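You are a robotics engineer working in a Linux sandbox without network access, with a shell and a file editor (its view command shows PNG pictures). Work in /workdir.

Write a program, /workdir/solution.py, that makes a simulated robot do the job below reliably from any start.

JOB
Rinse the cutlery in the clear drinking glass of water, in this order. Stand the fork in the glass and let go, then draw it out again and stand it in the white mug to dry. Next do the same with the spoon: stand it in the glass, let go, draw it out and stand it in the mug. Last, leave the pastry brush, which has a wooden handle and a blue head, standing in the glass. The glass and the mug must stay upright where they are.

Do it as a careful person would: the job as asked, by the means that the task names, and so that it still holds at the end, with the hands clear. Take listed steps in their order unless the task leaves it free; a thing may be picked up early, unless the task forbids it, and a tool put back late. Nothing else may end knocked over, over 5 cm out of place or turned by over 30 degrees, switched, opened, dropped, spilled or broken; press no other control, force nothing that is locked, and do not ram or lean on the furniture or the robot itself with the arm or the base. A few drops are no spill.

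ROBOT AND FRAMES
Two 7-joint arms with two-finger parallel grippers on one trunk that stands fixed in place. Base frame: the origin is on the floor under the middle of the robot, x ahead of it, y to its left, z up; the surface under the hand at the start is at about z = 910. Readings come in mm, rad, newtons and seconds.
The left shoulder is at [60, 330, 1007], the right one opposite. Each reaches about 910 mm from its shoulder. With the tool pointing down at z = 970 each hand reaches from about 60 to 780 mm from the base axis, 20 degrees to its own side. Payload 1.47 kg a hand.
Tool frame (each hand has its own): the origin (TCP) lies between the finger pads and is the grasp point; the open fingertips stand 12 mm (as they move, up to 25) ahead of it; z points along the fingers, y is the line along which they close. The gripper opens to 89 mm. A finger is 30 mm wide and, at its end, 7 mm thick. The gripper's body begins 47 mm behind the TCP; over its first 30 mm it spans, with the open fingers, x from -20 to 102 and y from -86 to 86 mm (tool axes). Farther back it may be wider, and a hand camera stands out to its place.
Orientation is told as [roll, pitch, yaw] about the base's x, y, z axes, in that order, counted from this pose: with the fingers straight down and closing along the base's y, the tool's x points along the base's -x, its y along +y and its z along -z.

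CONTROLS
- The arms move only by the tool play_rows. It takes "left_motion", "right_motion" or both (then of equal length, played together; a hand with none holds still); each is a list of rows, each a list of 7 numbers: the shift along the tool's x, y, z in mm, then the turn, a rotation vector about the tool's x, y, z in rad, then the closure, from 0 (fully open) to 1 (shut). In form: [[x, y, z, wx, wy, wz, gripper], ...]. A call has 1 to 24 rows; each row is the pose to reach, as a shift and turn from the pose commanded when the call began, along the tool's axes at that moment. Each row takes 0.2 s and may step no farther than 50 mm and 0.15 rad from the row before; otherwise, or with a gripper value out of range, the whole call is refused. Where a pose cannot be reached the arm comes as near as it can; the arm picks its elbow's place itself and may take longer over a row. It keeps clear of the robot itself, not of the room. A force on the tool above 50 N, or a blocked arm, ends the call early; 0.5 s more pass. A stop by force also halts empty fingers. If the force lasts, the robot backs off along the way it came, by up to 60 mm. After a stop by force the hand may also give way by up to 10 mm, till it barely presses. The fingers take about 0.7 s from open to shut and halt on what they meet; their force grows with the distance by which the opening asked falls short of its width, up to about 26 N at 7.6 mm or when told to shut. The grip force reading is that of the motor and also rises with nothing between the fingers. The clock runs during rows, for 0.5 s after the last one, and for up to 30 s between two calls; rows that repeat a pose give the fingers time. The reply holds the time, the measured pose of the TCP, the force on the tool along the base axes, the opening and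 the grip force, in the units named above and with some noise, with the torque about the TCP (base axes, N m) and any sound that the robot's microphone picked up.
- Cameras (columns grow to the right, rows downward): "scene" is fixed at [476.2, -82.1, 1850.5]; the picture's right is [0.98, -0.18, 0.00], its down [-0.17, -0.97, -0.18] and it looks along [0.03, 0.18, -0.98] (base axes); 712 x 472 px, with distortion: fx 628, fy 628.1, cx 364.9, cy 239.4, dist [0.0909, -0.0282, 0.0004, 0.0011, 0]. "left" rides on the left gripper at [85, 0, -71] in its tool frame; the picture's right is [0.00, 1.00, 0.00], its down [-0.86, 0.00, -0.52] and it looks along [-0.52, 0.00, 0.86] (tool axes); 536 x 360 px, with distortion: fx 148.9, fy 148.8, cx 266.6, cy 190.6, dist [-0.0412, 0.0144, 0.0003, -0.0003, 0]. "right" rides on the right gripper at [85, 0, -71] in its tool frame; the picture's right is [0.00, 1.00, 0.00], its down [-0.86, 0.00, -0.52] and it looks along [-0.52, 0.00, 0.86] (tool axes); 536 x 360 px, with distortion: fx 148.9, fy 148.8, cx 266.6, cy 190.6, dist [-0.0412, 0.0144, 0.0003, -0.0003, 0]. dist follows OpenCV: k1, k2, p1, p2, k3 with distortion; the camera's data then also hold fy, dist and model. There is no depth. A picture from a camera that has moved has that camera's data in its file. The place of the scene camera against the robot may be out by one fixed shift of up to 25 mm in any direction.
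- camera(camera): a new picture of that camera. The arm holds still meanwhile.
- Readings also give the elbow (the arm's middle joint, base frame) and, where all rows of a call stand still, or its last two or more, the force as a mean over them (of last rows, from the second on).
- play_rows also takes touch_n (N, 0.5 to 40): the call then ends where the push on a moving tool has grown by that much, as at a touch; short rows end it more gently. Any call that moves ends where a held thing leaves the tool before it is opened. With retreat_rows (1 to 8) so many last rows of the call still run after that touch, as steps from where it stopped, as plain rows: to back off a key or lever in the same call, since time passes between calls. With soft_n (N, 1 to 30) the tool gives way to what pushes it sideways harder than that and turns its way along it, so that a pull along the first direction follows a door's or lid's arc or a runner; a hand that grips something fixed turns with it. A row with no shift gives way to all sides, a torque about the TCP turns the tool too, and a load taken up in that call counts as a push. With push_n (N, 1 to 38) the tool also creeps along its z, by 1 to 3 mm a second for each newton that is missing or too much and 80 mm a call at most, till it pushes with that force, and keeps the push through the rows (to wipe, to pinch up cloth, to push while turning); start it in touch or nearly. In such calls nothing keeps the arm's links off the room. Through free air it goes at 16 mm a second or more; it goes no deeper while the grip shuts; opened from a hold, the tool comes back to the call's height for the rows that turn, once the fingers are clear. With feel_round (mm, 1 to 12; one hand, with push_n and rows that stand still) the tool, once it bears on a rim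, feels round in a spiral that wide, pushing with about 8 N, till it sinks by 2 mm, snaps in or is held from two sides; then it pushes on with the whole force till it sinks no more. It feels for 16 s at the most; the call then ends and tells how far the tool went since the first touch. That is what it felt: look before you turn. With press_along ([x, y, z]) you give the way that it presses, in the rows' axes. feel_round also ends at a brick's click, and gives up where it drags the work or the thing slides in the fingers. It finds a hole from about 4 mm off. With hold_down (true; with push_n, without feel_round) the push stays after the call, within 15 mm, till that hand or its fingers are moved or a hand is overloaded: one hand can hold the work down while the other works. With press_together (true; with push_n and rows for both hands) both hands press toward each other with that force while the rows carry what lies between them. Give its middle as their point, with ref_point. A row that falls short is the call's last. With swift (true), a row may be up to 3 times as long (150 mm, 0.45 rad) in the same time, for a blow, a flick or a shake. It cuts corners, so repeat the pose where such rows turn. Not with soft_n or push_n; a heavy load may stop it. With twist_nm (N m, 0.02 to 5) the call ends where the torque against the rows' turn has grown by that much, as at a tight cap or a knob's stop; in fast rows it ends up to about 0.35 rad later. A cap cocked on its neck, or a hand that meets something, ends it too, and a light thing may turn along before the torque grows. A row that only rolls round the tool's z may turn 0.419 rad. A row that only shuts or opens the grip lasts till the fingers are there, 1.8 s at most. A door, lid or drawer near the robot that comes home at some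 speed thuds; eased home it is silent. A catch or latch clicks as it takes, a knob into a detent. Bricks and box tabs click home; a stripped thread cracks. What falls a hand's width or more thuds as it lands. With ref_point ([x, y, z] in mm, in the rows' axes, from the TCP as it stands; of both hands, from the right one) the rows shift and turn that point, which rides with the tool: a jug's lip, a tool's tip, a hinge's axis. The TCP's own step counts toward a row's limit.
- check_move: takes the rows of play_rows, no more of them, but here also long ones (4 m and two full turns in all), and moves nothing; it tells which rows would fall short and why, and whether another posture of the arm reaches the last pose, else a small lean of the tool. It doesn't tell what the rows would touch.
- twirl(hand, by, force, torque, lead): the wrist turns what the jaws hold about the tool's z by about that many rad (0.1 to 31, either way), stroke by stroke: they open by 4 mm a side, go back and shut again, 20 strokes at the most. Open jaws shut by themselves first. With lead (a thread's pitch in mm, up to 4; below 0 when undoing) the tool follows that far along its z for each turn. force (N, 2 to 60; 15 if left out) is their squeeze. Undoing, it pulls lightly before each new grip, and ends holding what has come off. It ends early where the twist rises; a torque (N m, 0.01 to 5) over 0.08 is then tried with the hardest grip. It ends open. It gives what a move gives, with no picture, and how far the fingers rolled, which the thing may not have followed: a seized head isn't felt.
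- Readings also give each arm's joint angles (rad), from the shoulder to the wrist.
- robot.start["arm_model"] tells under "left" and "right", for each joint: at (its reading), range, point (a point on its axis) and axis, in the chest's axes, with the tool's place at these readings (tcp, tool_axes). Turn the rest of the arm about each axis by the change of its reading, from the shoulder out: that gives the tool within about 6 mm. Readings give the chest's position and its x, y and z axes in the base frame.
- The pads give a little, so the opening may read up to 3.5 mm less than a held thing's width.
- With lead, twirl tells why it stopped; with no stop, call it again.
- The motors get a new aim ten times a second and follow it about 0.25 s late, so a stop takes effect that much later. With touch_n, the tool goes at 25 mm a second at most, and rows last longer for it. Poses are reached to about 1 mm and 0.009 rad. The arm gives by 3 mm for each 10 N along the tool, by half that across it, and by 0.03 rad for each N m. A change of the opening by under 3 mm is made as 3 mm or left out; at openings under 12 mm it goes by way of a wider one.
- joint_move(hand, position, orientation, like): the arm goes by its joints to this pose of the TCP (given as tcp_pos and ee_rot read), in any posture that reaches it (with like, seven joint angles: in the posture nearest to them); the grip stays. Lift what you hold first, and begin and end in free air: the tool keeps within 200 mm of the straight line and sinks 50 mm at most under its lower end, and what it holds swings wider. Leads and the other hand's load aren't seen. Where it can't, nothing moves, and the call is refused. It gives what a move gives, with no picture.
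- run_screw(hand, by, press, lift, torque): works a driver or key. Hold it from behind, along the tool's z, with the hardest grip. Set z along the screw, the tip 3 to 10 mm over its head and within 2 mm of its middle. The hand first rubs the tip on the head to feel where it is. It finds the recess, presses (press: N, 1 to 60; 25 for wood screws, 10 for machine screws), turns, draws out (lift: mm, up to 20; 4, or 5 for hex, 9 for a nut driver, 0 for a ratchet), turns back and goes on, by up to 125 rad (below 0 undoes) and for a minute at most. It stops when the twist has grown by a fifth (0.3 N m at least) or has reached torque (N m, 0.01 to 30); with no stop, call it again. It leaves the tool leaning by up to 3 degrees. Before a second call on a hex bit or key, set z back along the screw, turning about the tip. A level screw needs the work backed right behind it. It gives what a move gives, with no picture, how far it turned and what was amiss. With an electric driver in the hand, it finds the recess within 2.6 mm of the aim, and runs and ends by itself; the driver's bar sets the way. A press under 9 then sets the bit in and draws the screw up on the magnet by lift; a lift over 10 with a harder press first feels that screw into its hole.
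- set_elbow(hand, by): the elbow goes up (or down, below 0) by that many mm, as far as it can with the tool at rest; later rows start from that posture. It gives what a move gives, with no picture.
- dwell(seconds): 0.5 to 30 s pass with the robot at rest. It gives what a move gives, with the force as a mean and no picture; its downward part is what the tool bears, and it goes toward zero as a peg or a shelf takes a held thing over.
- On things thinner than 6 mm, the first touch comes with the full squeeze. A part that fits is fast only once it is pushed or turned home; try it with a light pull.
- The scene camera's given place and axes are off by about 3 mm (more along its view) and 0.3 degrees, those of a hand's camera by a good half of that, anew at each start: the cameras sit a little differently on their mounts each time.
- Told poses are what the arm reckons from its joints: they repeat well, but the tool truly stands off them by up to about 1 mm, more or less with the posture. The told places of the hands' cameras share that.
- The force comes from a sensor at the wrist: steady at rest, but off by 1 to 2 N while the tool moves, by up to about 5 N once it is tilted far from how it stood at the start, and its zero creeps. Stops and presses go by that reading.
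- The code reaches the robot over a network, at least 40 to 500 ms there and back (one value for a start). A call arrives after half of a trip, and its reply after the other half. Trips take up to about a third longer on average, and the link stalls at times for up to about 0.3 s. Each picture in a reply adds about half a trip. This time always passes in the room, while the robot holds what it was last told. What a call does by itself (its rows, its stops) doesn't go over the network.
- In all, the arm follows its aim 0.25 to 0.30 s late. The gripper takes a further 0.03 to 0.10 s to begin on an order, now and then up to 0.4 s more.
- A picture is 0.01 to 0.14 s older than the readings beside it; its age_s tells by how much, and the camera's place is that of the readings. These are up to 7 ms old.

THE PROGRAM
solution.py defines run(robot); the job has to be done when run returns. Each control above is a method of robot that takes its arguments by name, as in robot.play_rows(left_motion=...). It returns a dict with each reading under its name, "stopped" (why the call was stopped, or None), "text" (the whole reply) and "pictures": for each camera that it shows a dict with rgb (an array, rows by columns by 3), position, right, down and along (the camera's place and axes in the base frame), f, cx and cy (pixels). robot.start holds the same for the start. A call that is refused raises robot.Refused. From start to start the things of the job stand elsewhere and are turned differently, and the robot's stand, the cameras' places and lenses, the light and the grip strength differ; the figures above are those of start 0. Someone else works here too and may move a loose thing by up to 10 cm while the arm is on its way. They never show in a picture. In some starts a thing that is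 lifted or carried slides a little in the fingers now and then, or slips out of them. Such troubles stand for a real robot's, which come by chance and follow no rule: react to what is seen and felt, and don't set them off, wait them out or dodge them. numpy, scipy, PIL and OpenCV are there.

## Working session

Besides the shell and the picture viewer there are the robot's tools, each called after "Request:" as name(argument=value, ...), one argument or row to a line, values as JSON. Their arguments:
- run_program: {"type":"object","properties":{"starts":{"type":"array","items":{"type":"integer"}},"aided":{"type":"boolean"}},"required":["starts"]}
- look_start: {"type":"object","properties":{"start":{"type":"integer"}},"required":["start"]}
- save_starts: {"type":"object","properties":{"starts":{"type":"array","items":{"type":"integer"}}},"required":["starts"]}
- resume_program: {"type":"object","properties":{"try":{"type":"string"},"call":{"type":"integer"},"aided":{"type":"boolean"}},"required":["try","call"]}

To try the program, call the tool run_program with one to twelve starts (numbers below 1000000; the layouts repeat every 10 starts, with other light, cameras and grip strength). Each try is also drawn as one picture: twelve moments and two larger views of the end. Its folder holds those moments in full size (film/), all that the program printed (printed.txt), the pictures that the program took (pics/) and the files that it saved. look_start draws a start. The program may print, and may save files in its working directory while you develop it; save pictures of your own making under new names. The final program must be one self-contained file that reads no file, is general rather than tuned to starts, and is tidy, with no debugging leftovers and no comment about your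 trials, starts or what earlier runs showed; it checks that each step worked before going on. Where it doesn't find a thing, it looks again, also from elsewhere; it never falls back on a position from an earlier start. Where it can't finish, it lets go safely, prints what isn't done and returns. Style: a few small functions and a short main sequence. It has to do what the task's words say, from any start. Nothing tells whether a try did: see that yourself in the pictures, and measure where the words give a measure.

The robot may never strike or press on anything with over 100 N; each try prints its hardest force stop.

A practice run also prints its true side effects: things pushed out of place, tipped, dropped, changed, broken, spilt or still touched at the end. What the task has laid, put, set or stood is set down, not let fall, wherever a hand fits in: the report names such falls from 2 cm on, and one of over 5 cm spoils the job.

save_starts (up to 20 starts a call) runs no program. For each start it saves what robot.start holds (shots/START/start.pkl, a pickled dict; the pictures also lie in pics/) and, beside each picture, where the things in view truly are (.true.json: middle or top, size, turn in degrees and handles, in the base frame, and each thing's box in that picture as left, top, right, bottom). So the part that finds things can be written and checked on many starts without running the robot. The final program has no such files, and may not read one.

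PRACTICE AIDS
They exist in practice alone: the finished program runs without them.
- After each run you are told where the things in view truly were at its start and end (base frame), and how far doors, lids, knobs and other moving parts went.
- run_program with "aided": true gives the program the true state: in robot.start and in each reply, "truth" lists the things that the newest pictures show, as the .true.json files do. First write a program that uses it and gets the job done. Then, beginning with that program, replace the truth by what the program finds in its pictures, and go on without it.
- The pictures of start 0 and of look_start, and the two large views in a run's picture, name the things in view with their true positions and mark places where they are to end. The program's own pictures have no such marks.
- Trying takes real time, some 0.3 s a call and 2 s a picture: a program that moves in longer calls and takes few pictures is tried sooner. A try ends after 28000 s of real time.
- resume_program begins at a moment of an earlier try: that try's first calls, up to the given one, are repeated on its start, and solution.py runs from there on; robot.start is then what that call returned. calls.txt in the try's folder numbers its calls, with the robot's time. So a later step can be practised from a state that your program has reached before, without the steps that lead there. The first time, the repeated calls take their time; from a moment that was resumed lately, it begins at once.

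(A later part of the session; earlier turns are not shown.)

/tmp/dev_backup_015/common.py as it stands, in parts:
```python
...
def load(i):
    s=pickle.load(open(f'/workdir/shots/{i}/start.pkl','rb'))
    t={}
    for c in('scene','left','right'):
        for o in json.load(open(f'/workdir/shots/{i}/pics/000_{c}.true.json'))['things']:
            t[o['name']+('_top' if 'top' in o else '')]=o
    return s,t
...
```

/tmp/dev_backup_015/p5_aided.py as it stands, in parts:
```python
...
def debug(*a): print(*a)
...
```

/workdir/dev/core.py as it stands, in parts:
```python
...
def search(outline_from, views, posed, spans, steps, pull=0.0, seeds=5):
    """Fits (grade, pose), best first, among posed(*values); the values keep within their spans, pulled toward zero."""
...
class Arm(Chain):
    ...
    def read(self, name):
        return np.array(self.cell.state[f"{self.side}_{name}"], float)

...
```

```bash
cd /workdir/runs; ls; grep -v "^    go\|refind" 017_start74/debug.txt | cut -c1-220 | head -120; ls 017_start74
```

```text
002_start1
003_start9
004_start19
005_start19
006_start20
006_start21
006_start22
006_start23
006_start24
006_start25
006_start26
006_start27
006_start28
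006_start29
007_start31
008_start31
009_start31
009_start32
010_start41
010_start43
011_start41
012_start41
013_start41
014_start40
014_start41
014_start42
014_start43
014_start44
014_start45
014_start46
014_start47
014_start48
014_start49
015_start50
015_start53
015_start57
016_start60
016_start61
016_start62
016_start63
016_start64
016_start65
016_start66
016_start67
016_start68
016_start69
017_start70
017_start71
017_start72
017_start73
017_start74
017_start75
017_start76
017_start77
017_start78
017_start79
seek ['', 'glass'] call 0 t 0
    find glass [0] 300 True grade 0.85 rivals [0.34] [692. 147.] err [9. 5.] cpu 0.2
seek ['', 'mug'] call 12 t 15
    find mug [1] 300 True grade 0.88 rivals [0.3] [586. -33.] err [8. 4.] cpu 0.2
seek ['', 'fork'] call 13 t 15
    find fork [2] 300 True grade 0.50 rivals [0.62, 0.62, 0.43, 0.38] [453. 174.] err (array([ 3., -5.]), 0) cpu 3.8
seek ['', 'spoon'] call 14 t 15
    find spoon [3] 300 True grade 0.62 rivals [0.51, 0.41] [308. 159.] err (array([ 4., -8.]), 1) cpu 2.8
seek ['', 'pastry brush'] call 15 t 15
    find pastry brush [4] 300 True grade 0.86 rivals [0.43, 0.37] [375. -61.] err (array([7., 7.]), 1) cpu 2.8
pick ['', 'fork'] call 16 t 15
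    find glass [5] 28 True grade 0.63 rivals [0.37] [677. 141.] err [-6. -1.] cpu 0.1
    find mug [5] 28 True grade 0.77 rivals [0.15] [573. -34.] err [-5.  3.] cpu 0.1
    find fork [5] 125 True grade 0.45 rivals [0.35, 0.34] [445. 173.] err (array([-2.,  1.]), -1) cpu 0.7
    touch right {'step': 0.8, 'touch': 3} left [0.1 0.2 5.5] [ 0.  -0.3  0.7]
    take right 8.4 [0.1 0.1 1. ]
  TROUBLE the fork slipped out call 31
seek ['', 'fork'] call 33 t 60
    find fork [6] 300 True grade 0.59 rivals [0.49, 0.44] [414.  98.] err (array([ 3., -6.]), 1) cpu 4.0
pick ['', 'fork'] call 42 t 72
    find glass [7] 28 False grade 0.04 rivals []  err  cpu 0.1
    find mug [7] 28 True grade 0.71 rivals [0.33] [573. -35.] err [-5.  2.] cpu 0.1
    find fork [7] 125 True grade 0.52 rivals [0.34, 0.39] [404.  95.] err (array([-3.,  2.]), 0) cpu 0.8
    touch right {'step': 0.8, 'touch': 3} left [0.  0.6 5.6] [0.  0.  0.2]
    take right 8.4 [ 0.2 -0.1  0.5]
hand_over ['right', 'left'] call 55 t 104
    hold right fork 9 grade [0.41, 0.29] w 8.4 eye [ -69. -146.  111.] change [[3.0, -2.0], [3.0, -3.0]] err [[-1.0, -0.0, -2.0], [-1.0, 3.0, -3.0]] prior err [[-4.0, -0.0, 0.0], [-4.0, 3.0, 0.0]]
    take left 11.2 [ 0.1  0.1 -0.4]
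stand ['left', 'glass'] call 78 t 142
    hold left fork 11 grade [0.46] w 11.2 eye [ -40. -150.   64.] change [[5.0, -2.0], [6.0, -12.0]] err [[6.0, -0.0, -2.0], [6.0, -0.0, -2.0]] prior err [[1.0, -0.0, 0.0], [-0.0, -0.0, 10.0]]
    find glass [11] 125 True grade 0.83 rivals [0.27] [680. 141.] err [-3. -1.] cpu 0.1
    touch left {'step': 0.8, 'touch': 2.5} left [ 0.  -0.2 19.3] [0.2 0.  0.6]
    find glass [13] 125 True grade 0.84 rivals [0.37] [680. 141.] err [-3. -1.] cpu 0.1
    find glass [15] 125 True grade 0.84 rivals [0.3] [680. 141.] err [-3. -1.] cpu 0.1
    standing fork 15 20 grade 0.35 heading -50 -> -58 err (array([[-1., -0., -1.]]), -50)
draw_out ['left', 'fork'] call 105 t 184
    take left 11.2 [-0.6 -0.3  0.4]
stand ['left', 'mug'] call 116 t 204
    hold left fork 18 grade [0.58] w 11.2 eye [ -40. -147.  -31.] change [[8.0, -3.0], [8.0, -0.0]] err [[8.0, 0.0, -3.0], [8.0, -0.0, 0.0]] prior err [[0.0, -0.0, -0.0], [0.0, -0.0, 1.0]]
    find mug [18] 125 True grade 0.84 rivals [0.09] [576. -38.] err [-2. -1.] cpu 0.1
    touch left {'step': 0.8, 'touch': 2.5} left [-0.   0.6 18.7] [ 0.3 -0.4  0.7]
    find mug [20] 125 True grade 0.74 rivals [0.15] [573. -39.] err [-5. -2.] cpu 0.1
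    find mug [22] 125 True grade 0.78 rivals [0.21] [575. -38.] err [-3. -1.] cpu 0.1
    standing fork 22 20 grade 0.48 heading -11 -> 4 err (array([[ 1.,  2., -3.]]), -10)
pick ['', 'spoon'] call 140 t 244
    find glass [24] 28 False grade 0.12 rivals []  err  cpu 0.1
    find mug [24] 28 True grade 0.69 rivals [0.16] [570. -34.] err [-8.  3.] cpu 0.1
    find spoon [24] 125 True grade 0.54 rivals [0.41, 0.37] [302. 153.] err (array([-2., -2.]), -2) cpu 0.8
    touch right {'step': 0.8, 'touch': 3} left [0.2 0.8 5.5] [-0.1 -0.2  0.5]
    take right 7.6 [-0.1  0.1  1. ]
hand_over ['right', 'left'] call 158 t 280
    hold right spoon 26 grade [0.46] w 7.6 eye [ -44. -112.  157.] change [[2.0, 11.0], [1.0, -23.0]] err [[-0.0, 0.0, -3.0], [-0.0, 0.0, -2.0]] prior err [[-0.0, 0.0, -14.0], [-6.0, 0.0, 20.0]]
    take left 12.0 [-1.1  1.1  0.3]
stand ['left', 'glass'] call 188 t 330
    hold left spoon 28 grade [0.55] w 12.0 eye [ -37. -147.  -31.] change [[6.0, -1.0], [6.0, -7.0]] err [[8.0, 1.0, -3.0], [8.0, 1.0, -1.0]] prior err [[2.0, 1.0, -3.0], [1.0, 1.0, 6.0]]
    find glass [28] 125 True grade 0.75 rivals [0.32] [679. 142.] err [-4.  0.] cpu 0.1
    touch left {'step': 0.8, 'touch': 2.5} left [ 0.2 -0.3 19.2] [ 0.  -0.5  0.6]
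    find glass [30] 125 True grade 0.69 rivals [0.36] [678. 142.] err [-5.  0.] cpu 0.1
    find glass [32] 125 True grade 0.72 rivals [0.23] [679. 143.] err [-4.  1.] cpu 0.1
    standing spoon 32 20 grade 0.33 heading -50 -> -59 err (array([[-1.,  1., -1.]]), -50)
draw_out ['left', 'spoon'] call 212 t 368
    take left 12.0 [-0.3 -0.3  0.1]
stand ['left', 'mug'] call 224 t 392
    hold left spoon 35 grade [0.52] w 12.0 eye [ -61. -178.  -42.] change [[6.0, -2.0], [5.0, 4.0]] err [[5.0, 1.0, -4.0], [5.0, 1.0, -1.0]] prior err [[-1.0, 1.0, -2.0], [-1.0, 1.0, -5.0]]
    find mug [35] 125 True grade 0.68 rivals [0.21] [573. -34.] err [-5.  3.] cpu 0.1
    touch left {'step': 0.8, 'touch': 2.5} left [-0.6 -0.5 22.1] [ 0.3 -0.9  0.8]
    find mug [37] 125 True grade 0.63 rivals [0.19] [573. -35.] err [-5.  2.] cpu 0.1
    find mug [39] 125 True grade 0.66 rivals [0.16] [572. -34.] err [-6.  3.] cpu 0.1
    standing spoon 39 20 grade 0.33 heading -80 -> -70 err (array([[-0., -2., -3.]]), -80)
pick ['', 'pastry brush'] call 250 t 432
    find glass [41] 28 False grade 0.00 rivals []  err  cpu 0.0
    find mug [41] 28 False grade 0.32 rivals []  err  cpu 0.0
    find pastry brush [41] 125 True grade 0.82 rivals [0.42, 0.38] [362. -60.] err (array([-4.,  1.]), 0) cpu 0.6
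    find glass [42] 28 False grade 0.00 rivals []  err  cpu 0.1
    find mug [42] 28 False grade 0.14 rivals []  err  cpu 0.0
    find pastry brush [42] 125 True grade 0.79 rivals [0.38, 0.35] [363. -61.] err (array([-3.,  1.]), 0) cpu 0.7
    touch right {'step': 0.8, 'touch': 3} left [0.1 0.5 4.4] [ 0.5 -0.1  0.1]
    take right 20.4 [-0.8 -1.1  3.8]
  TROUBLE the pastry brush slipped out call 266
seek ['', 'pastry brush'] call 268 t 471
    find pastry brush [43] 300 False grade 0.58 rivals []  err  cpu 2.6
    find pastry brush [44] 300 False grade 0.59 rivals []  err  cpu 2.6
    find pastry brush [45] 300 True grade 0.77 rivals [0.34, 0.33] [359. -69.] err (array([ 4., -4.]), -5) cpu 2.7
pick ['', 'pastry brush'] call 280 t 490
    find glass [46] 28 False grade 0.00 rivals []  err  cpu 0.1
    find mug [46] 28 False grade 0.39 rivals []  err  cpu 0.0
    find pastry brush [46] 125 False grade 0.43 rivals []  err  cpu 0.5
  TROUBLE the pastry brush is not where it was call 292
seek ['', 'pastry brush'] call 292 t 509
    find pastry brush [47] 300 False grade 0.55 rivals []  err  cpu 2.6
    find pastry brush [48] 300 False grade 0.59 rivals []  err  cpu 2.4
    find pastry brush [49] 300 False grade 0.69 rivals []  err  cpu 2.5
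    find pastry brush [50] 300 False grade 0.42 rivals []  err  cpu 2.5
    find pastry brush [51] 300 False grade 0.59 rivals []  err  cpu 2.6
    find pastry brush [52] 300 False grade 0.58 rivals []  err  cpu 2.4
    find pastry brush [53] 300 True grade 0.78 rivals [0.35, 0.33] [359. -68.] err (array([ 4., -3.]), -5) cpu 2.5
pick ['', 'pastry brush'] call 319 t 556
    find glass [54] 28 False grade 0.00 rivals []  err  cpu 0.1
    find mug [54] 28 False grade 0.40 rivals []  err  cpu 0.0
    find pastry brush [54] 125 False grade 0.43 rivals []  err  cpu 0.5
  TROUBLE the pastry brush is not where it was call 333
seek ['', 'pastry brush'] call 333 t 580
    find pastry brush [55] 300 False grade 0.51 rivals []  err  cpu 2.7
    find pastry brush [56] 300 False grade 0.58 rivals []  err  cpu 2.7
    find pastry brush [57] 300 False grade 0.75 rivals []  err  cpu 2.4
    find pastry brush [58] 300 False grade 0.48 rivals []  err  cpu 2.4
    find pastry brush [59] 300 False grade 0.59 rivals []  err  cpu 2.4
    find pastry brush [60] 300 False grade 0.58 rivals []  err  cpu 2.6
    find pastry brush [61] 300 True grade 0.77 rivals [0.35, 0.34] [360. -69.] err (array([ 5., -3.]), -4) cpu 2.3
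pick ['', 'pastry brush'] call 366 t 636
    find glass [62] 28 True grade 0.50 rivals [0.3] [677. 138.] err [-6. -4.] cpu 0.1
    find mug [62] 28 True grade 0.66 rivals [0.15] [571. -38.] err [-7. -1.] cpu 0.1
    find pastry brush [62] 125 False grade 0.48 rivals []  err  cpu 0.5
  TROUBLE the pastry brush is not where it was call 378
seek ['', 'pastry brush'] call 378 t 654
    find pastry brush [63] 300 False grade 0.72 rivals []  err  cpu 2.4
    find pastry brush [64] 300 False grade 0.59 rivals []  err  cpu 2.4
    find pastry brush [65] 300 False grade 0.70 rivals []  err  cpu 2.2
    find pastry brush [66] 300 False grade 0.38 rivals []  err  cpu 2.2
    find pastry brush [67] 300 False grade 0.58 rivals []  err  cpu 2.7
calls.txt
debug.txt
film
film.png
log.pkl
pics
printed.txt
solution.py
```

```bash
cd /workdir/runs; for d in 01[3-7]_start*; do grep -B4 "slipped\|left the tool" $d/debug.txt | grep -v "find\|^--" | cut -c1-160 | sed "s/^/$d: /" ; done | grep "TROUBLE\|take\|^.*: [a-z]" | head -80
```

```text
014_start42:     take right 8.5 [0.2 0.2 1. ]
014_start42:   TROUBLE the fork slipped out call 29
014_start46: lay_down ['left'] call 227 t 374
014_start46:   TROUBLE the spoon slipped out call 233
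014_start46: seek ['', 'mug'] call 790 t 1196
014_start46:   TROUBLE the spoon slipped out call 810
015_start50:     take left 8.4 [ 0.3 -0.7 -0.1]
015_start50:   TROUBLE the pastry brush slipped out call 176
016_start61:     take right 16.8 [-0.5 -2.3 11.4]
016_start61:   TROUBLE the pastry brush slipped out call 243
016_start68:     take right 8.4 [0.1 0.3 1.7]
016_start68:   TROUBLE the spoon slipped out call 148
017_start70:     take right 8.1 [0.2 0.  1.1]
017_start70:   TROUBLE the fork slipped out call 35
017_start71:     take right 21.3 [-1.1 -1.3  5.4]
017_start71:   TROUBLE the pastry brush slipped out call 239
017_start71:     take right 20.4 [-0.6 -0.3  7. ]
017_start71: hand_over ['right', 'left'] call 260 t 432
017_start71:   TROUBLE the pastry brush slipped out call 261
017_start72:     take left 8.8 [ 0.1  0.  -0.3]
017_start72:   TROUBLE stopped in row 1 (right hand): the held thing left the tool; the commanded pose is now the measured one call 273
017_start72: hand_over ['right', 'left'] call 275 t 479
017_start72:   TROUBLE the pastry brush slipped out call 276
017_start74:     take right 8.4 [0.1 0.1 1. ]
017_start74:   TROUBLE the fork slipped out call 31
017_start74:     take right 20.4 [-0.8 -1.1  3.8]
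017_start74:   TROUBLE the pastry brush slipped out call 266
```

```bash
cd /workdir/runs; for s in 71 72; do echo == $s; sed -n '/^pick .*pastry/,$p' 017_start$s/debug.txt | grep -v "refind\|find glass\|find mug" | cut -c1-200; done; echo; sed -n 230,245p 017_start71/calls.txt | cut -c1-250; sed -n 255,263p 017_start71/calls.txt | cut -c1-250; cat ../dev/v1.py
```

```text
== 71
pick ['', 'pastry brush'] call 225 t 364
    go left 0 of 2 [ 310.  330. 1190.] q [-0.3 -1.  -0.   2.2  0.3  1.5 -0.8] calls 4 cpu 0.0
    go right 7 of 150 [ 419. -129. 1056.] q [ 0.6 -0.3 -0.   2.1 -0.2  1.3  1.4] calls 3 cpu 0.6
    go right 7 of 150 [ 419. -129. 1056.] q [ 0.6 -0.3 -0.   2.1 -0.2  1.3  1.4] calls 1 cpu 0.3
    find pastry brush [40] 125 True grade 0.81 rivals [0.39, 0.34] [ 432. -152.] err (array([3., 0.]), -1) cpu 0.6
    touch right {'step': 0.8, 'touch': 3} left [-0.2  0.2  4.2] [ 0.1 -0.3  0.9]
    take right 21.3 [-1.1 -1.3  5.4]
  TROUBLE the pastry brush slipped out call 239
seek ['', 'pastry brush'] call 241 t 397
    go right 0 of 2 [ 310. -330. 1190.] q [-0.3 -1.  -0.   2.2  0.3  1.5 -0.8] calls 5 cpu 0.3
    find pastry brush [41] 300 True grade 0.86 rivals [0.42, 0.33] [ 432. -143.] err (array([-3.,  8.]), 0) cpu 2.7
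pick ['', 'pastry brush'] call 247 t 404
    go right 6 of 150 [ 417. -130. 1056.] q [ 0.6 -0.3 -0.   2.1 -0.2  1.3 -1.8] calls 6 cpu 0.6
    go right 6 of 150 [ 417. -130. 1056.] q [ 0.6 -0.3 -0.   2.1 -0.2  1.3 -1.8] calls 1 cpu 0.3
    find pastry brush [42] 125 True grade 0.82 rivals [0.43, 0.33] [ 429. -151.] err (array([ 0., -1.]), -1) cpu 0.6
    touch right {'step': 0.8, 'touch': 3} left [ 0.  -0.   4.2] [ 0.  -0.4  1.1]
    take right 20.4 [-0.6 -0.3  7. ]
hand_over ['right', 'left'] call 260 t 432
  TROUBLE the pastry brush slipped out call 261
seek ['', 'pastry brush'] call 263 t 438
    go right 1 of 2 [ 310. -330. 1190.] q [-0.3 -0.9 -0.   2.2  0.4  1.6 -1.1] calls 5 cpu 0.3
    find pastry brush [43] 300 True grade 0.76 rivals [0.55, 0.48] [ 452. -104.] err (array([-4.,  5.]), 1) cpu 2.6
pick ['', 'pastry brush'] call 269 t 444
    go right 36 of 150 [ 449.  -72. 1056.] q [ 0.7  0.  -0.   1.7 -0.1  1.5 -1. ] calls 5 cpu 0.5
    go right 48 of 150 [ 448.  -53. 1053.] q [ 0.8  0.2 -0.   1.6 -0.3  1.6 -0.9] calls 2 cpu 0.3
    find pastry brush [44] 125 True grade 0.66 rivals [0.49, 0.43] [ 451. -113.] err (array([5., 3.]), 3) cpu 0.6
    touch right {'step': 0.8, 'touch': 3} left [-0.1  0.6  4.4] [-0.3 -0.6  1.5]
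    take right 8.7 [ 0.4 -0.4  3.5]
hand_over ['right', 'left'] call 282 t 472
    go right 150 of 324 [ 486.   15. 1124.] q [ 0.6  0.   0.   1.6  0.3  1.2 -0.9] calls 3 cpu 0.6
    go left 194 of 432 [ 379.   69. 1048.] q [ 0.5 -0.7  0.3  2.8 -1.5  0.5  2. ] calls 4 cpu 0.2
    hold right pastry brush 46 grade [0.55, 0.55] w 8.7 eye [ -74.  -86. -143.] change [[-2.0, -5.0], [-3.0, 18.0]] err [[40.0, 2.0, 71.0], [-40.0, -2.0, -84.0]] prior err [[37.0, 2.0, 67.0], [-25.0, 
  TROUBLE the left arm has no clear way call 293
hand_over ['right', 'left'] call 293 t 487
    NO ROUTE right
    go left 0 of 2 [ 310.  330. 1190.] q [-0.3 -1.  -0.   2.2  0.3  1.5 -0.8] calls 4 cpu 0.0
    go right 196 of 432 [ 406.   44. 1052.] q [ 1.6 -0.1 -0.4  2.4 -1.7  1.3  1.4] calls 10 cpu 0.7
    go left 56 of 432 [ 522.  240. 1020.] q [-0.4  0.5  0.1  1.9  1.2  1.9 -2.4] calls 6 cpu 0.2
    hold right pastry brush 48 grade [0.47] w 8.7 eye [-239.  108. -113.] change [[-2.0, 0.0], [-2.0, -0.0]] err [[0.0, 1.0, -1.0], [0.0, 2.0, -0.0]] prior err [[2.0, 7.0, -0.0], [2.0, -3.0, -0.0]]
  TROUBLE the left arm has no clear way call 313
hand_over ['right', 'left'] call 313 t 515
    go right 200 of 432 [ 416.   74. 1054.] q [ 0.9  0.3  0.5  1.9 -1.4  1.7  1.3] calls 5 cpu 0.7
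    go left 84 of 432 [ 466.  191. 1010.] q [-0.1  0.1 -0.2  2.5  1.5  1.7 -2.5] calls 3 cpu 0.4
    hold right pastry brush 50 grade [0.47] w 8.7 eye [-196.  -78.  -92.] change [[-7.0, -0.0], [-7.0, 0.0]] err [[-6.0, 2.0, -1.0], [-6.0, 0.0, -1.0]] prior err [[1.0, 1.0, -1.0], [1.0, 3.0, -1.0]]
  TROUBLE the left arm has no clear way call 325
hand_over ['right', 'left'] call 325 t 530
    go right 200 of 432 [ 415.   68. 1049.] q [ 0.9  0.3  0.5  2.  -1.4  1.7  1.3] calls 3 cpu 0.6
    go left 100 of 432 [ 442.  185. 1010.] q [ 0.1 -0.1 -0.3  2.7  1.6  1.5 -2.6] calls 3 cpu 0.4
    hold right pastry brush 52 grade [0.47] w 8.7 eye [-194. -114.  -83.] change [[4.0, 0.0], [3.0, 0.0]] err [[-2.0, 7.0, -2.0], [-3.0, 1.0, 1.0]] prior err [[-6.0, 3.0, -2.0], [-6.0, 1.0, 1.0]]
    go left 2 of 3 [ 518.  175. 1082.] q [-0.3  0.3  0.1  1.9  1.3  1.9 -2.3] calls 3 cpu 0.3
    take left 17.6 [-4.   0.6 -1. ]
stand ['left', 'glass'] call 343 t 556
    go left 5 of 132 [ 526.  211. 1220.] q [-0.2 -0.2 -0.   1.9  1.   1.4 -1.6] calls 6 cpu 0.7
    go right 246 of 432 [ 421.   73. 1089.] q [ 0.7 -0.3  0.3  2.3 -1.6  0.5  2. ] calls 5 cpu 0.4
    hold left pastry brush 54 grade [0.66] w 17.1 eye [ -57. -182.   41.] change [[7.0, 2.0], [7.0, -1.0]] err [[4.0, 0.0, 2.0], [4.0, 1.0, -1.0]] prior err [[-3.0, 0.0, -0.0], [-3.0, 1.0, -0.0]]
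    touch left {'step': 0.8, 'touch': 2.5} left [ 0.9 -0.2 22.4] [0.  0.4 0. ]
    standing pastry brush 58 20 grade 0.60 heading -70 -> -77 err (array([[2., 2., 5.]]), -69)
    go right 0 of 2 [ 310. -330. 1190.] q [-0.3 -1.  -0.   2.2  0.3  1.5 -0.8] calls 5 cpu 0.3
    go left 0 of 2 [ 310.  330. 1190.] q [-0.3 -1.  -0.   2.2  0.3  1.5 -0.8] calls 3 cpu 0.0
END calls 377 cpu 55
== 72
pick ['', 'pastry brush'] call 234 t 403
    go left 0 of 2 [ 310.  330. 1190.] q [-0.3 -1.  -0.   2.2  0.3  1.5 -0.8] calls 4 cpu 0.0
    go right 7 of 150 [ 394.  -74. 1056.] q [ 0.7 -0.3 -0.   2.2 -0.1  1.2  0.5] calls 5 cpu 0.5
    go right 7 of 150 [ 394.  -74. 1056.] q [ 0.7 -0.3 -0.   2.2 -0.1  1.2  0.5] calls 3 cpu 0.6
    find pastry brush [40] 125 True grade 0.77 rivals [0.43, 0.38] [414. -62.] err (array([ 1., -3.]), 0) cpu 0.6
    touch right {'step': 0.8, 'touch': 3} left [-0.3  0.2  4.6] [ 0.  -0.1  0.9]
    take right 20.0 [-0.7 -0.1  6.6]
hand_over ['right', 'left'] call 252 t 440
    go right 107 of 216 [ 479.  -24. 1133.] q [ 0.4 -0.2  0.   2.   0.8  1.   1.8] calls 3 cpu 0.6
    go left 210 of 432 [ 377.   45. 1090.] q [ 1.  -0.6  0.1  2.6 -1.3  1.   1.9] calls 4 cpu 0.2
    hold right pastry brush 42 grade [0.5] w 15.6 eye [ -91. -148.   93.] change [[3.0, -4.0], [3.0, -1.0]] err [[4.0, -2.0, -1.0], [3.0, 5.0, 8.0]] prior err [[1.0, -2.0, 3.0], [1.0, 5.0, 8.0]]
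    go left 0 of 3 [ 512.  159. 1164.] q [-0.2  0.1  0.1  1.8  1.1  1.8 -2. ] calls 8 cpu 0.3
    take left 8.8 [ 0.1  0.  -0.3]
  TROUBLE stopped in row 1 (right hand): the held thing left the tool; the commanded pose is now the measured one call 273
hand_over ['right', 'left'] call 275 t 479
  TROUBLE the pastry brush slipped out call 276
seek ['', 'pastry brush'] call 278 t 485
    go left 1 of 2 [ 310.  330. 1190.] q [-0.3 -0.9 -0.   2.2  0.4  1.6 -1.1] calls 4 cpu 0.0
    go right 0 of 2 [ 310. -330. 1190.] q [-0.3 -1.  -0.   2.2  0.3  1.5 -0.8] calls 6 cpu 0.3
    find pastry brush [43] 300 True grade 0.65 rivals [0.48, 0.45] [507. 145.] err (array([12.,  5.]), 2) cpu 2.8
pick ['', 'pastry brush'] call 289 t 500
    go right 13 of 150 [ 505.  126. 1056.] q [0.7 0.5 0.  1.2 0.1 1.3 2.4] calls 7 cpu 0.5
    go right 13 of 150 [ 505.  126. 1056.] q [0.7 0.5 0.  1.2 0.1 1.3 2.4] calls 1 cpu 0.2
    find pastry brush [44] 125 True grade 0.57 rivals [0.47, 0.41] [508. 155.] err (array([3., 5.]), 2) cpu 0.7
    go right 13 of 150 [ 507.  136. 1056.] q [0.8 0.5 0.  1.1 0.1 1.4 2.4] calls 1 cpu 0.2
    find pastry brush [45] 125 True grade 0.57 rivals [0.48, 0.42] [508. 155.] err (array([2., 5.]), 3) cpu 0.6
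    touch right {'step': 0.8, 'touch': 3} left [-0.1 -0.3  4.6] [0.  0.2 1. ]
    take right 8.8 [-0.4  0.4  3. ]
hand_over ['right', 'left'] call 305 t 536
    go right 124 of 216 [ 478.   32. 1089.] q [ 0.5 -0.1 -0.   2.1  1.   0.8  1.7] calls 4 cpu 0.6
    go left 225 of 432 [ 381.   89. 1024.] q [ 0.9 -0.4  0.3  2.7 -1.5  1.2  2.3] calls 4 cpu 0.1
    hold right pastry brush 47 grade [0.44, 0.44] w 8.8 eye [-18.  80. 163.] change [[-0.0, 14.0], [-0.0, 16.0]] err [[32.0, -2.0, 67.0], [-40.0, 1.0, -82.0]] prior err [[43.0, -2.0, 75.0], [-28.0, 0.
  TROUBLE the left arm has no clear way call 317
hand_over ['right', 'left'] call 317 t 555
    NO ROUTE right
    go left 0 of 2 [ 310.  330. 1190.] q [-0.3 -1.  -0.   2.2  0.3  1.5 -0.8] calls 4 cpu 0.0
    go right 209 of 432 [ 423.   19. 1056.] q [ 1.2 -0.2 -0.1  2.7 -2.3  1.2 -1.4] calls 12 cpu 0.7
    go left 52 of 432 [ 512.  198. 1042.] q [-0.3  0.4  0.1  1.9  1.3  1.9 -2.4] calls 5 cpu 0.2
    hold right pastry brush 49 grade [0.44] w 8.8 eye [-200.  -77.  102.] change [[-2.0, 0.0], [-2.0, -0.0]] err [[-1.0, 2.0, -1.0], [-1.0, -2.0, 2.0]] prior err [[1.0, 2.0, -1.0], [1.0, 2.0, 2.0]]
    go left 0 of 3 [ 463.  185. 1129.] q [-0.1 -0.3 -0.1  2.4  1.4  1.6 -2.1] calls 3 cpu 0.0
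    take left 17.6 [1.4 0.1 0.1]
stand ['left', 'glass'] call 346 t 602
    go left 74 of 132 [ 580.  202. 1214.] q [ 0.1 -0.3 -0.   2.1  0.8  0.7 -1. ] calls 5 cpu 0.5
    go right 224 of 432 [ 561.  113. 1019.] q [ 0.9  0.4  0.   2.  -2.3  1.1  2.6] calls 6 cpu 0.4
    hold left pastry brush 51 grade [0.59] w 17.2 eye [ -2. 137.  99.] change [[5.0, -6.0], [5.0, -3.0]] err [[4.0, -0.0, -7.0], [4.0, -1.0, -3.0]] prior err [[-2.0, -0.0, -1.0], [-2.0, -1.0, -1.0]]
    touch left {'step': 0.8, 'touch': 2.5} left [-0.2 -0.7 23.6] [ 0.2 -0.5  0.5]
    standing pastry brush 55 20 grade 0.74 heading -41 -> -47 err (array([[ 1., -0., -5.]]), -41)
    go right 0 of 2 [ 310. -330. 1190.] q [-0.3 -1.  -0.   2.2  0.3  1.5 -0.8] calls 10 cpu 0.3
    go left 0 of 2 [ 310.  330. 1190.] q [-0.3 -1.  -0.   2.2  0.3  1.5 -0.8] calls 3 cpu 0.0
END calls 385 cpu 48

230 371.8 s play_rows
231 374.0 s joint_move
232 375.5 s joint_move
233 377.4 s joint_move
234 379.4 s joint_move
235 379.6 s camera
236 385.7 s play_rows
237 390.1 s play_rows
238 391.8 s play_rows
239 392.9 s play_rows
240 394.7 s play_rows
241 396.6 s play_rows
242 398.3 s joint_move
243 399.7 s joint_move
244 401.5 s joint_move
245 402.7 s joint_move
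255 417.2 s joint_move
256 417.4 s camera
257 423.5 s play_rows
258 427.9 s play_rows
259 429.8 s play_rows
260 432.2 s play_rows
261 434.2 s joint_move
262 436.0 s play_rows
263 437.9 s play_rows
from data import *
import sys
def vw(l): return View(l['picture'],l['arms'])
U={u.name:u for u in make_utensils()}
ims=[]
for spec in sys.argv[2:]:
  st,ns=spec.split(':'); L=pickle.load(open('/workdir/runs/%s_start%s/log.pkl'%(sys.argv[1],st),'rb'))
  for n in map(int,ns.split(',')):
    l=L[n]
    for c in l['calls']:
        if c[0] in('hold','standing'):
            u=U[c[1]]; v=vw(l)
            pose=c[4]@c[5] if c[0]=='hold' else c[5]
            s=v.since(vw(L[c[2]])) if c[2] is not None else v
            p=v.pixels(pose[None],u.spine[[30 if c[0]=='hold' else 18]])[0,0]
            x0=int(np.clip(p.real-80,0,536-160)); y0=int(np.clip(p.imag-80,0,360-160))
            cr=lambda a:cv2.resize(a[y0:y0+160,x0:x0+160],None,fx=2,fy=2,interpolation=cv2.INTER_CUBIC)
            a=cr(l['picture']['rgb']); a=np.uint8(np.clip(a*(140/np.median(a)),0,255))
            m=s.maps[0]; d=cr(np.uint8(np.clip(np.dstack([np.hypot(m[...,0],m[...,1]),m[...,5].clip(0),.5*(1-m[...,6])])*255,0,255)))
            if c[1] in l['truth']:
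                for p in v.pixels(true_pose(l['truth'][c[1]],pose)[None],u.spine[[0,15,30,45,59]])[0]: cv2.circle(d,(int((p.real-x0+.5)*2),int((p.imag-y0+.5)*2)),2,(255,255,255),-1)
            cv2.putText(a,st+' %d'%n,(3,14),0,.5,(255,255,0),1)
            ims+=[a,d]
tile(ims[:30],6)
```

```bash
cd /workdir/runs; ls 017_start74/pics | head -100 | tr '\n' ' '; python3 -c "
import pickle
L=pickle.load(open('017_start74/log.pkl','rb'))
for i in (42,43,46,54): print(i,L[i]['camera'],L[i]['truth'].get('pastry brush'))
"
```

```text
000_left.json 000_left.png 000_right.json 000_right.png 000_scene.json 000_scene.png 014_scene.json 014_scene.png 015_scene.json 015_scene.png 016_scene.json 016_scene.png 017_scene.json 017_scene.png 018_scene.json 018_scene.png 031_right.json 031_right.png 051_scene.json 051_scene.png 063_right.json 063_right.png 081_left.json 081_left.png 084_left.json 084_left.png 113_right.json 113_right.png 115_right.json 115_right.png 116_left.json 116_left.png 122_right.json 122_right.png 123_left.json 123_left.png 128_right.json 128_right.png 129_left.json 129_left.png 153_right.json 153_right.png 156_right.json 156_right.png 157_left.json 157_left.png 163_right.json 163_right.png 164_left.json 164_left.png 168_right.json 168_right.png 169_left.json 169_left.png 185_right.json 185_right.png 204_left.json 204_left.png 206_left.json 206_left.png 233_right.json 233_right.png 236_right.json 236_right.png 237_left.json 237_left.png 242_right.json 242_right.png 243_left.json 243_left.png 248_right.json 248_right.png 249_left.json 249_left.png 275_right.json 275_right.png 277_right.json 277_right.png 278_left.json 278_left.png 283_right.json 283_right.png 284_left.json 284_left.png 289_right.json 289_right.png 290_left.json 290_left.png 300_right.json 300_right.png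 303_right.json 303_right.png 317_scene.json 317_scene.png 318_scene.json 318_scene.png 322_left.json 322_left.png 335_right.json 335_right.png 42 right {'name': 'pastry brush', 'centre': [365.0, -63.0, 916.0], 'size': [206.0, 36.0, 11.0], 'yaw': -33.0, 'tilt': 0, 'foot_top_z': [910.0, 921.0], 'handles': [[332.0, -42.0, 915.0]]}
43 scene {'name': 'pastry brush', 'centre': [359.0, -63.0, 925.0], 'size': [206.0, 36.0, 11.0], 'yaw': -41.0, 'tilt': 90, 'foot_top_z': [900.0, 950.0], 'handles': [[330.0, -37.0, 922.0]]}
46 right {'name': 'pastry brush', 'centre': [359.0, -63.0, 925.0], 'size': [206.0, 36.0, 11.0], 'yaw': -41.0, 'tilt': 90, 'foot_top_z': [900.0, 950.0], 'handles': [[330.0, -37.0, 922.0]]}
54 right {'name': 'pastry brush', 'centre': [359.0, -63.0, 925.0], 'size': [206.0, 36.0, 11.0], 'yaw': -41.0, 'tilt': 90, 'foot_top_z': [900.0, 950.0], 'handles': [[330.0, -37.0, 922.0]]}
```

```bash
cd /workdir/runs; cat > /tmp/a.py <<'E'
import glob,re,pickle
for d in sorted(glob.glob('/workdir/runs/0*_start*')):
    try: T=open(d+'/debug.txt').read().split('\n')
    except: continue
    for i,l in enumerate(T):
        if l.startswith('pick') and 'pastry' in l:
            blk=[]
            for m in T[i+1:]:
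                if m.startswith(('pick','stand','seek','lay')): break
                blk.append(m)
            q=[m for m in blk if 'go right' in m and 'of 150' in m]
            err=[m.split('err')[1].split('cpu')[0] for m in blk if 'find pastry' in m]
            take=[m.strip() for m in blk if 'take' in m]
            w=[re.search(r' w ([\d.]+)',m).group(1) for m in blk if 'hold right' in m and ' w ' in m]
            tr=[m.strip()[:50] for m in blk if 'TROUBLE' in m]
            tl=[m.split('left')[1].split(']')[0] for m in blk if 'touch right' in m]
            if take: print(d[-11:], q[-1].split()[2] if q else '', err[-1].replace('array','') if err else '', tl[:1], take[0][5:], w[:1], take[1][5:15] if len(take)>1 else '', tr[:1])
E
python3 /tmp/a.py
```

```text
014_start41 36  (([ 3., -0.]), 0)  [' [-0.3 -0.1  4.7'] right 16.3 [-0.9 -1.3  7.9] [] left 17.7  []
014_start43 3  (([-0.,  1.]), 0)  [' [ 0.2 -0.1  5.2'] right 21.5 [-1.3 -0.8  1.4] [] left 17.5  []
014_start44 1  (([ 1., -1.]), 0)  [' [0.6 0.1 4.9'] right 21.6 [-0.4  0.1  3.8] [] left 17.7  []
014_start45 0  (([ 2., -2.]), 0)  [' [0.7 0.3 4.3'] right 21.6 [ 0.7 -0.6  4. ] [] left 17.6  []
014_start47 0  (([-4.,  1.]), 0)  [' [0.2 0.3 4. '] right 20.4 [-1.  -0.7  3.3] [] left 17.6  []
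014_start48 0  (([ 2., -2.]), 0)  [' [-0.6  0.   4.1'] right 21.6 [-0.4 -0.5  3.6] [] left 17.2  []
015_start50 7  (([4., 1.]), 0)  [' [ 0.5 -0.2  4.5'] right 21.1 [ 0.2 -0.3  6.3] ['16.3'] left 8.4 [ ['TROUBLE the pastry brush slipped out call 176']
015_start50 74  (([-0.,  2.]), -1)  [' [-0.2  0.1  5.8'] right 22.8 [ 0.2  0.9 -0.2] ['22.8'] left 17.6  []
015_start53 1  (([1., 0.]), 0)  [' [-0.6  0.5  4.6'] right 21.1 [-0.7 -1.4  4.4] []  []
015_start53 1  (([-1., -0.]), 1)  [' [ 0.4 -0.4  4.6'] right 21.1 [-0.5 -0.6  3.3] ['21.1'] left 17.6  ['TROUBLE the left arm has no clear way call 65']
015_start53 3  (([0., 0.]), 0)  [' [-0.   0.3  5.7'] right 21.8 [ 0.6 -0.2  2.3] []  []
015_start57 0  (([-1., -0.]), 1)  [' [-0.2  0.   4.6'] right 21.1 [-0.9 -1.   3.9] ['20.8'] left 17.1  []
016_start60 0  (([ 2., -0.]), 0)  [' [-0.2 -0.   4.2'] right 21.5 [-1.1 -0.5  2.6] ['21.5'] left 17.7  []
016_start61 7  (([-1.,  1.]), -1)  [' [0.2 0.2 3.5'] right 16.8 [-0.5 -2.3 11.4] []  ['TROUBLE the pastry brush slipped out call 243']
016_start61 16  (([-0., -1.]), 0)  [' [-0.1 -0.2  5.2'] right 21.6 [0.8 0.  0.4] ['21.6'] left 18.0  []
016_start63 3  (([-1.,  3.]), 0)  [' [-0.6 -0.2  5.8'] right 21.2 [ 0.  -1.6  0.7] ['21.2'] left 18.0  []
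016_start64 1  (([2., 3.]), 0)  [' [ 0.3 -0.1  5.2'] right 21.6 [-1.5 -1.5  4.2] ['21.6'] left 17.2  ['TROUBLE the pastry brush has slid in the right han']
016_start65 0  (([ 3., -1.]), 0)  [' [ 0.2 -0.2  4.7'] right 21.4 [0.4 0.9 3.4] ['21.4'] left 17.6  []
016_start66 0  (([-1.,  2.]), 0)  [' [ 0.1 -0.   3.9'] right 20.8 [ 1.3 -1.6  3.4] ['20.8'] left 17.7  []
016_start68 12  (([0., 1.]), -1)  [' [-0.3 -0.   4.6'] right 21.2 [-0.8  0.   4.6] ['21.2'] left 17.1  []
016_start69 0  (([-0., -1.]), 1)  [' [ 0.1 -0.3  3.6'] right 21.3 [ 0.5 -0.4  3.5] ['21.3'] left 17.3  []
017_start70 0  (([-1., -0.]), 0)  [' [-0.3  0.4  4.3'] right 20.8 [-1.7 -0.9  5.1] ['20.5'] left 17.3  []
017_start71 7  (([3., 0.]), -1)  [' [-0.2  0.2  4.2'] right 21.3 [-1.1 -1.3  5.4] []  ['TROUBLE the pastry brush slipped out call 239']
017_start71 6  (([ 0., -1.]), -1)  [' [ 0.  -0.   4.2'] right 20.4 [-0.6 -0.3  7. ] []  ['TROUBLE the pastry brush slipped out call 261']
017_start71 48  (([5., 3.]), 3)  [' [-0.1  0.6  4.4'] right 8.7 [ 0.4 -0.4  3.5] ['8.7'] left 17.6  ['TROUBLE the left arm has no clear way call 293']
017_start72 7  (([ 1., -3.]), 0)  [' [-0.3  0.2  4.6'] right 20.0 [-0.7 -0.1  6.6] ['15.6'] left 8.8 [ ['TROUBLE stopped in row 1 (right hand): the held th']
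017_start72 13  (([2., 5.]), 3)  [' [-0.1 -0.3  4.6'] right 8.8 [-0.4  0.4  3. ] ['8.8'] left 17.6  ['TROUBLE the left arm has no clear way call 317']
017_start73 7  (([ 0., -4.]), 0)  [' [0.5 0.3 4.4'] right 21.3 [ 0.2 -0.2  2.9] ['16.4'] left 17.8  []
017_start74 1  (([-3.,  1.]), 0)  [' [0.1 0.5 4.4'] right 20.4 [-0.8 -1.1  3.8] []  ['TROUBLE the pastry brush slipped out call 266']
017_start75 0  (([ 3., -5.]), 0)  [' [-0.1  0.1  4.5'] right 21.6 [-0.5 -1.1  3. ] ['21.6'] left 17.2  []
017_start76 0  (([-1., -1.]), 0)  [' [-0.3 -0.   4.7'] right 20.8 [-0.3 -1.7  2.9] ['20.8'] left 17.2  []
017_start77 0  (([ 2., -1.]), 1)  [' [-0.2  0.5  4.3'] right 21.6 [-0.6 -0.6  3.7] ['21.6'] left 17.6  []
017_start78 0  (([1., 1.]), 0)  [' [ 0.1 -0.3  4.2'] right 21.1 [-0.9 -0.6  3.8] ['20.4'] left 17.3  []
017_start79 1  (([ 2., -1.]), 0)  [' [-0.2  0.   4.6'] right 21.7 [-0.3 -1.   3.7] ['21.7'] left 17.1  []
```

```bash
cd /workdir/runs; sed -i "s/l.startswith('pick') and 'pastry' in l/l.startswith('pick') and 'pastry' not in l/; s/'find pastry' in m/'find fork' in m or 'find spoon' in m/; s/print(d\[-11:\],/print(d[-11:], l.split()[2],/" /tmp/a.py; python3 /tmp/a.py | cut -c1-170 | awk '{k=$2" "$3; n[k]++; if ($0~/slipped|slid/) {s[k]++; print}} END {for (k in n) print k, n[k], s[k]}'
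```

```text
014_start42 'fork'] 7  (([-4., -1.]), 0)  [' [0.3 0.4 6. '] right 8.5 [0.2 0.2 1. ] []  ['TROUBLE the fork slipped out call 29']
015_start53 'fork'] 24  (([-2.,  0.]), 0)  [' [0.2 0.6 6.1'] right 8.0 [ 0.1 -0.5  1.8] ['8.0'] left 10.9  ['TROUBLE the fork has slid in the right hand call 1']
016_start68 'spoon'] 0  (([-10.,   4.]), 2)  [' [0.  0.5 5.7'] right 8.4 [0.1 0.3 1.7] []  ['TROUBLE the spoon slipped out call 148']
017_start70 'fork'] 24  (([-2.,  2.]), -1)  [' [-0.   0.9  5.6'] right 8.1 [0.2 0.  1.1] []  ['TROUBLE the fork slipped out call 35']
017_start74 'fork'] 1  (([-2.,  1.]), -1)  [' [0.1 0.2 5.5'] right 8.4 [0.1 0.1 1. ] []  ['TROUBLE the fork slipped out call 31']
'spoon'] 0 16 1
'spoon'] (([ 1 
'spoon'] 1 15 
'fork'] 12 3 
'fork'] 79 1 
'spoon'] 12 6 
'fork'] 7 7 1
'fork'] 13 3 
'fork'] 24 8 2
'spoon'] (([1., 1 
'fork'] 26 4 
'spoon'] 7 1 
'fork'] 53 3 
'fork'] 0 3 
'fork'] (([ 2 
'fork'] 1 6 1
```

```bash
cd /workdir/runs; for s in 79 70; do echo == $s; sed -n '/^draw_out .*spoon/,/^pick/p' 017_start$s/debug.txt | grep -v "find glass\|    find mug" | cut -c1-220; done; python3 - <<'E'
import pickle
for s in (79,70):
    L=pickle.load(open('/workdir/runs/017_start%d/log.pkl'%s,'rb')); last=None
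    for i,l in enumerate(L):
        t=l['truth'].get('mug_top') or l['truth'].get('mug')
        c=t and (t.get('top') or t.get('centre'))
        if c!=last: print(s,i,l['camera'],l['step'],c); last=c
E
```

```text
== 79
draw_out ['left', 'spoon'] call 207 t 317
    go right 0 of 2 [ 310. -330. 1190.] q [-0.3 -1.  -0.   2.2  0.3  1.6 -0.8] calls 7 cpu 0.3
    go left 1 of 3 [ 540.  293. 1071.] q [-0.2 -0.3 -0.1  2.4  1.5  1.1 -2.1] calls 1 cpu 0.0
    take left 11.9 [-0.8  0.9 -0.6]
stand ['left', 'mug'] call 219 t 338
    go left 94 of 132 [ 751.   37. 1188.] q [ 0.1  0.5  0.2  1.2  0.9  0.8 -1.2] calls 3 cpu 0.6
    go right 213 of 432 [ 667.  -76. 1061.] q [ 0.4  0.2  0.1  2.  -2.2  0.6  2.4] calls 6 cpu 0.5
    hold left spoon 37 grade [0.37] w 11.9 eye [ -62. -176.  -28.] change [[1.0, -2.0], [1.0, 3.0]] err [[2.0, 1.0, -2.0], [1.0, -1.0, 3.0]] prior err [[1.0, 1.0, -0.0], [1.0, -1.0, 0.0]]
    refind mug [0.59, 0.32] moved 2 err [4. 1.]
    touch left {'step': 0.8, 'touch': 2.5} left [ 0.3  0.7 27.1] [-0.3  0.2 -0.6]
    refind mug [0.56, 0.61] moved 2 err [ 4. -1.]
    refind mug [0.59, 0.68] moved 2 err [ 6. -3.]
    standing spoon 41 20 grade 0.21 heading -60 -> -69 err (array([[ 7., -2.,  4.]]), -60)
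seek_in ['', 'spoon'] call 242 t 373
    go right 0 of 2 [ 310. -330. 1190.] q [-0.3 -1.  -0.   2.2  0.3  1.6 -0.8] calls 7 cpu 0.3
    go left 2 of 3 [ 747.   45. 1076.] q [ 0.   0.5  0.3  1.5  1.4  0.6 -1.8] calls 1 cpu 0.0
    take left 11.9 [-0.6  0.6 -0.6]
pick ['', 'pastry brush'] call 255 t 395
== 70
draw_out ['left', 'spoon'] call 242 t 397
    go right 0 of 2 [ 310. -330. 1190.] q [-0.3 -1.  -0.   2.2  0.3  1.5 -0.8] calls 7 cpu 0.3
    go left 1 of 3 [ 536.  306. 1071.] q [-0.2 -0.3 -0.1  2.4  1.5  1.1 -2.1] calls 1 cpu 0.0
    take left 11.9 [-0.3  0.1  0. ]
stand ['left', 'mug'] call 254 t 418
    go left 51 of 132 [ 759.  101. 1196.] q [ 0.1  0.4  0.2  1.3  0.7  0.8 -1. ] calls 5 cpu 0.5
    go right 229 of 432 [ 686.  -13. 1061.] q [ 0.6  0.3 -0.1  1.8 -2.4  0.5  2.5] calls 7 cpu 0.4
    hold left spoon 44 grade [0.42] w 11.9 eye [ -54. -178.  -29.] change [[6.0, -12.0], [6.0, -40.0]] err [[-1.0, 1.0, -3.0], [-2.0, 1.0, 3.0]] prior err [[-10.0, 1.0, 8.0], [-15.0, 1.0, 41.0]]
  TROUBLE the spoon has slid in the left hand call 269
stand ['left', 'mug'] call 270 t 443
    go left 95 of 132 [ 753.  107. 1200.] q [ 0.   0.3  0.2  1.5  1.2  0.6 -1.5] calls 5 cpu 0.5
    go right 212 of 432 [ 687.   13. 1031.] q [ 0.7  0.5 -0.1  1.8 -2.3  1.   2.6] calls 1 cpu 0.1
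    hold left spoon 46 grade [0.44] w 11.9 eye [ -39. -170.  -84.] change [[0.0, 0.0], [0.0, 2.0]] err [[-2.0, 1.0, -3.0], [-2.0, 1.0, 5.0]] prior err [[-2.0, 1.0, -3.0], [-3.0, 1.0, 3.0]]
    refind mug [0.5, 0.24] moved 1 err [ 6. -1.]
    touch left {'step': 0.8, 'touch': 2.5} left [-0.1 -0.2 32.2] [ 0.1 -0.4  1.2]
    refind mug [0.71, 0.53] moved 4 err [5. 2.]
    refind mug [0.7, 0.72] moved 2 err [3. 2.]
    standing spoon 50 20 grade 0.39 heading -50 -> -74 err (array([[ 4., -1.,  3.]]), -50)
pick ['', 'pastry brush'] call 290 t 472
79 0 scene seek [800.0, -76.0, 917.0]
79 22 right stand [812.0, -76.0, 917.0]
79 24 right stand [814.0, -76.0, 917.0]
79 46 left hand_over [816.0, -79.0, 917.0]
70 0 scene seek [820.0, 17.0, 917.0]
70 28 right stand [827.0, 15.0, 917.0]
70 30 right stand [827.0, 14.0, 917.0]
```

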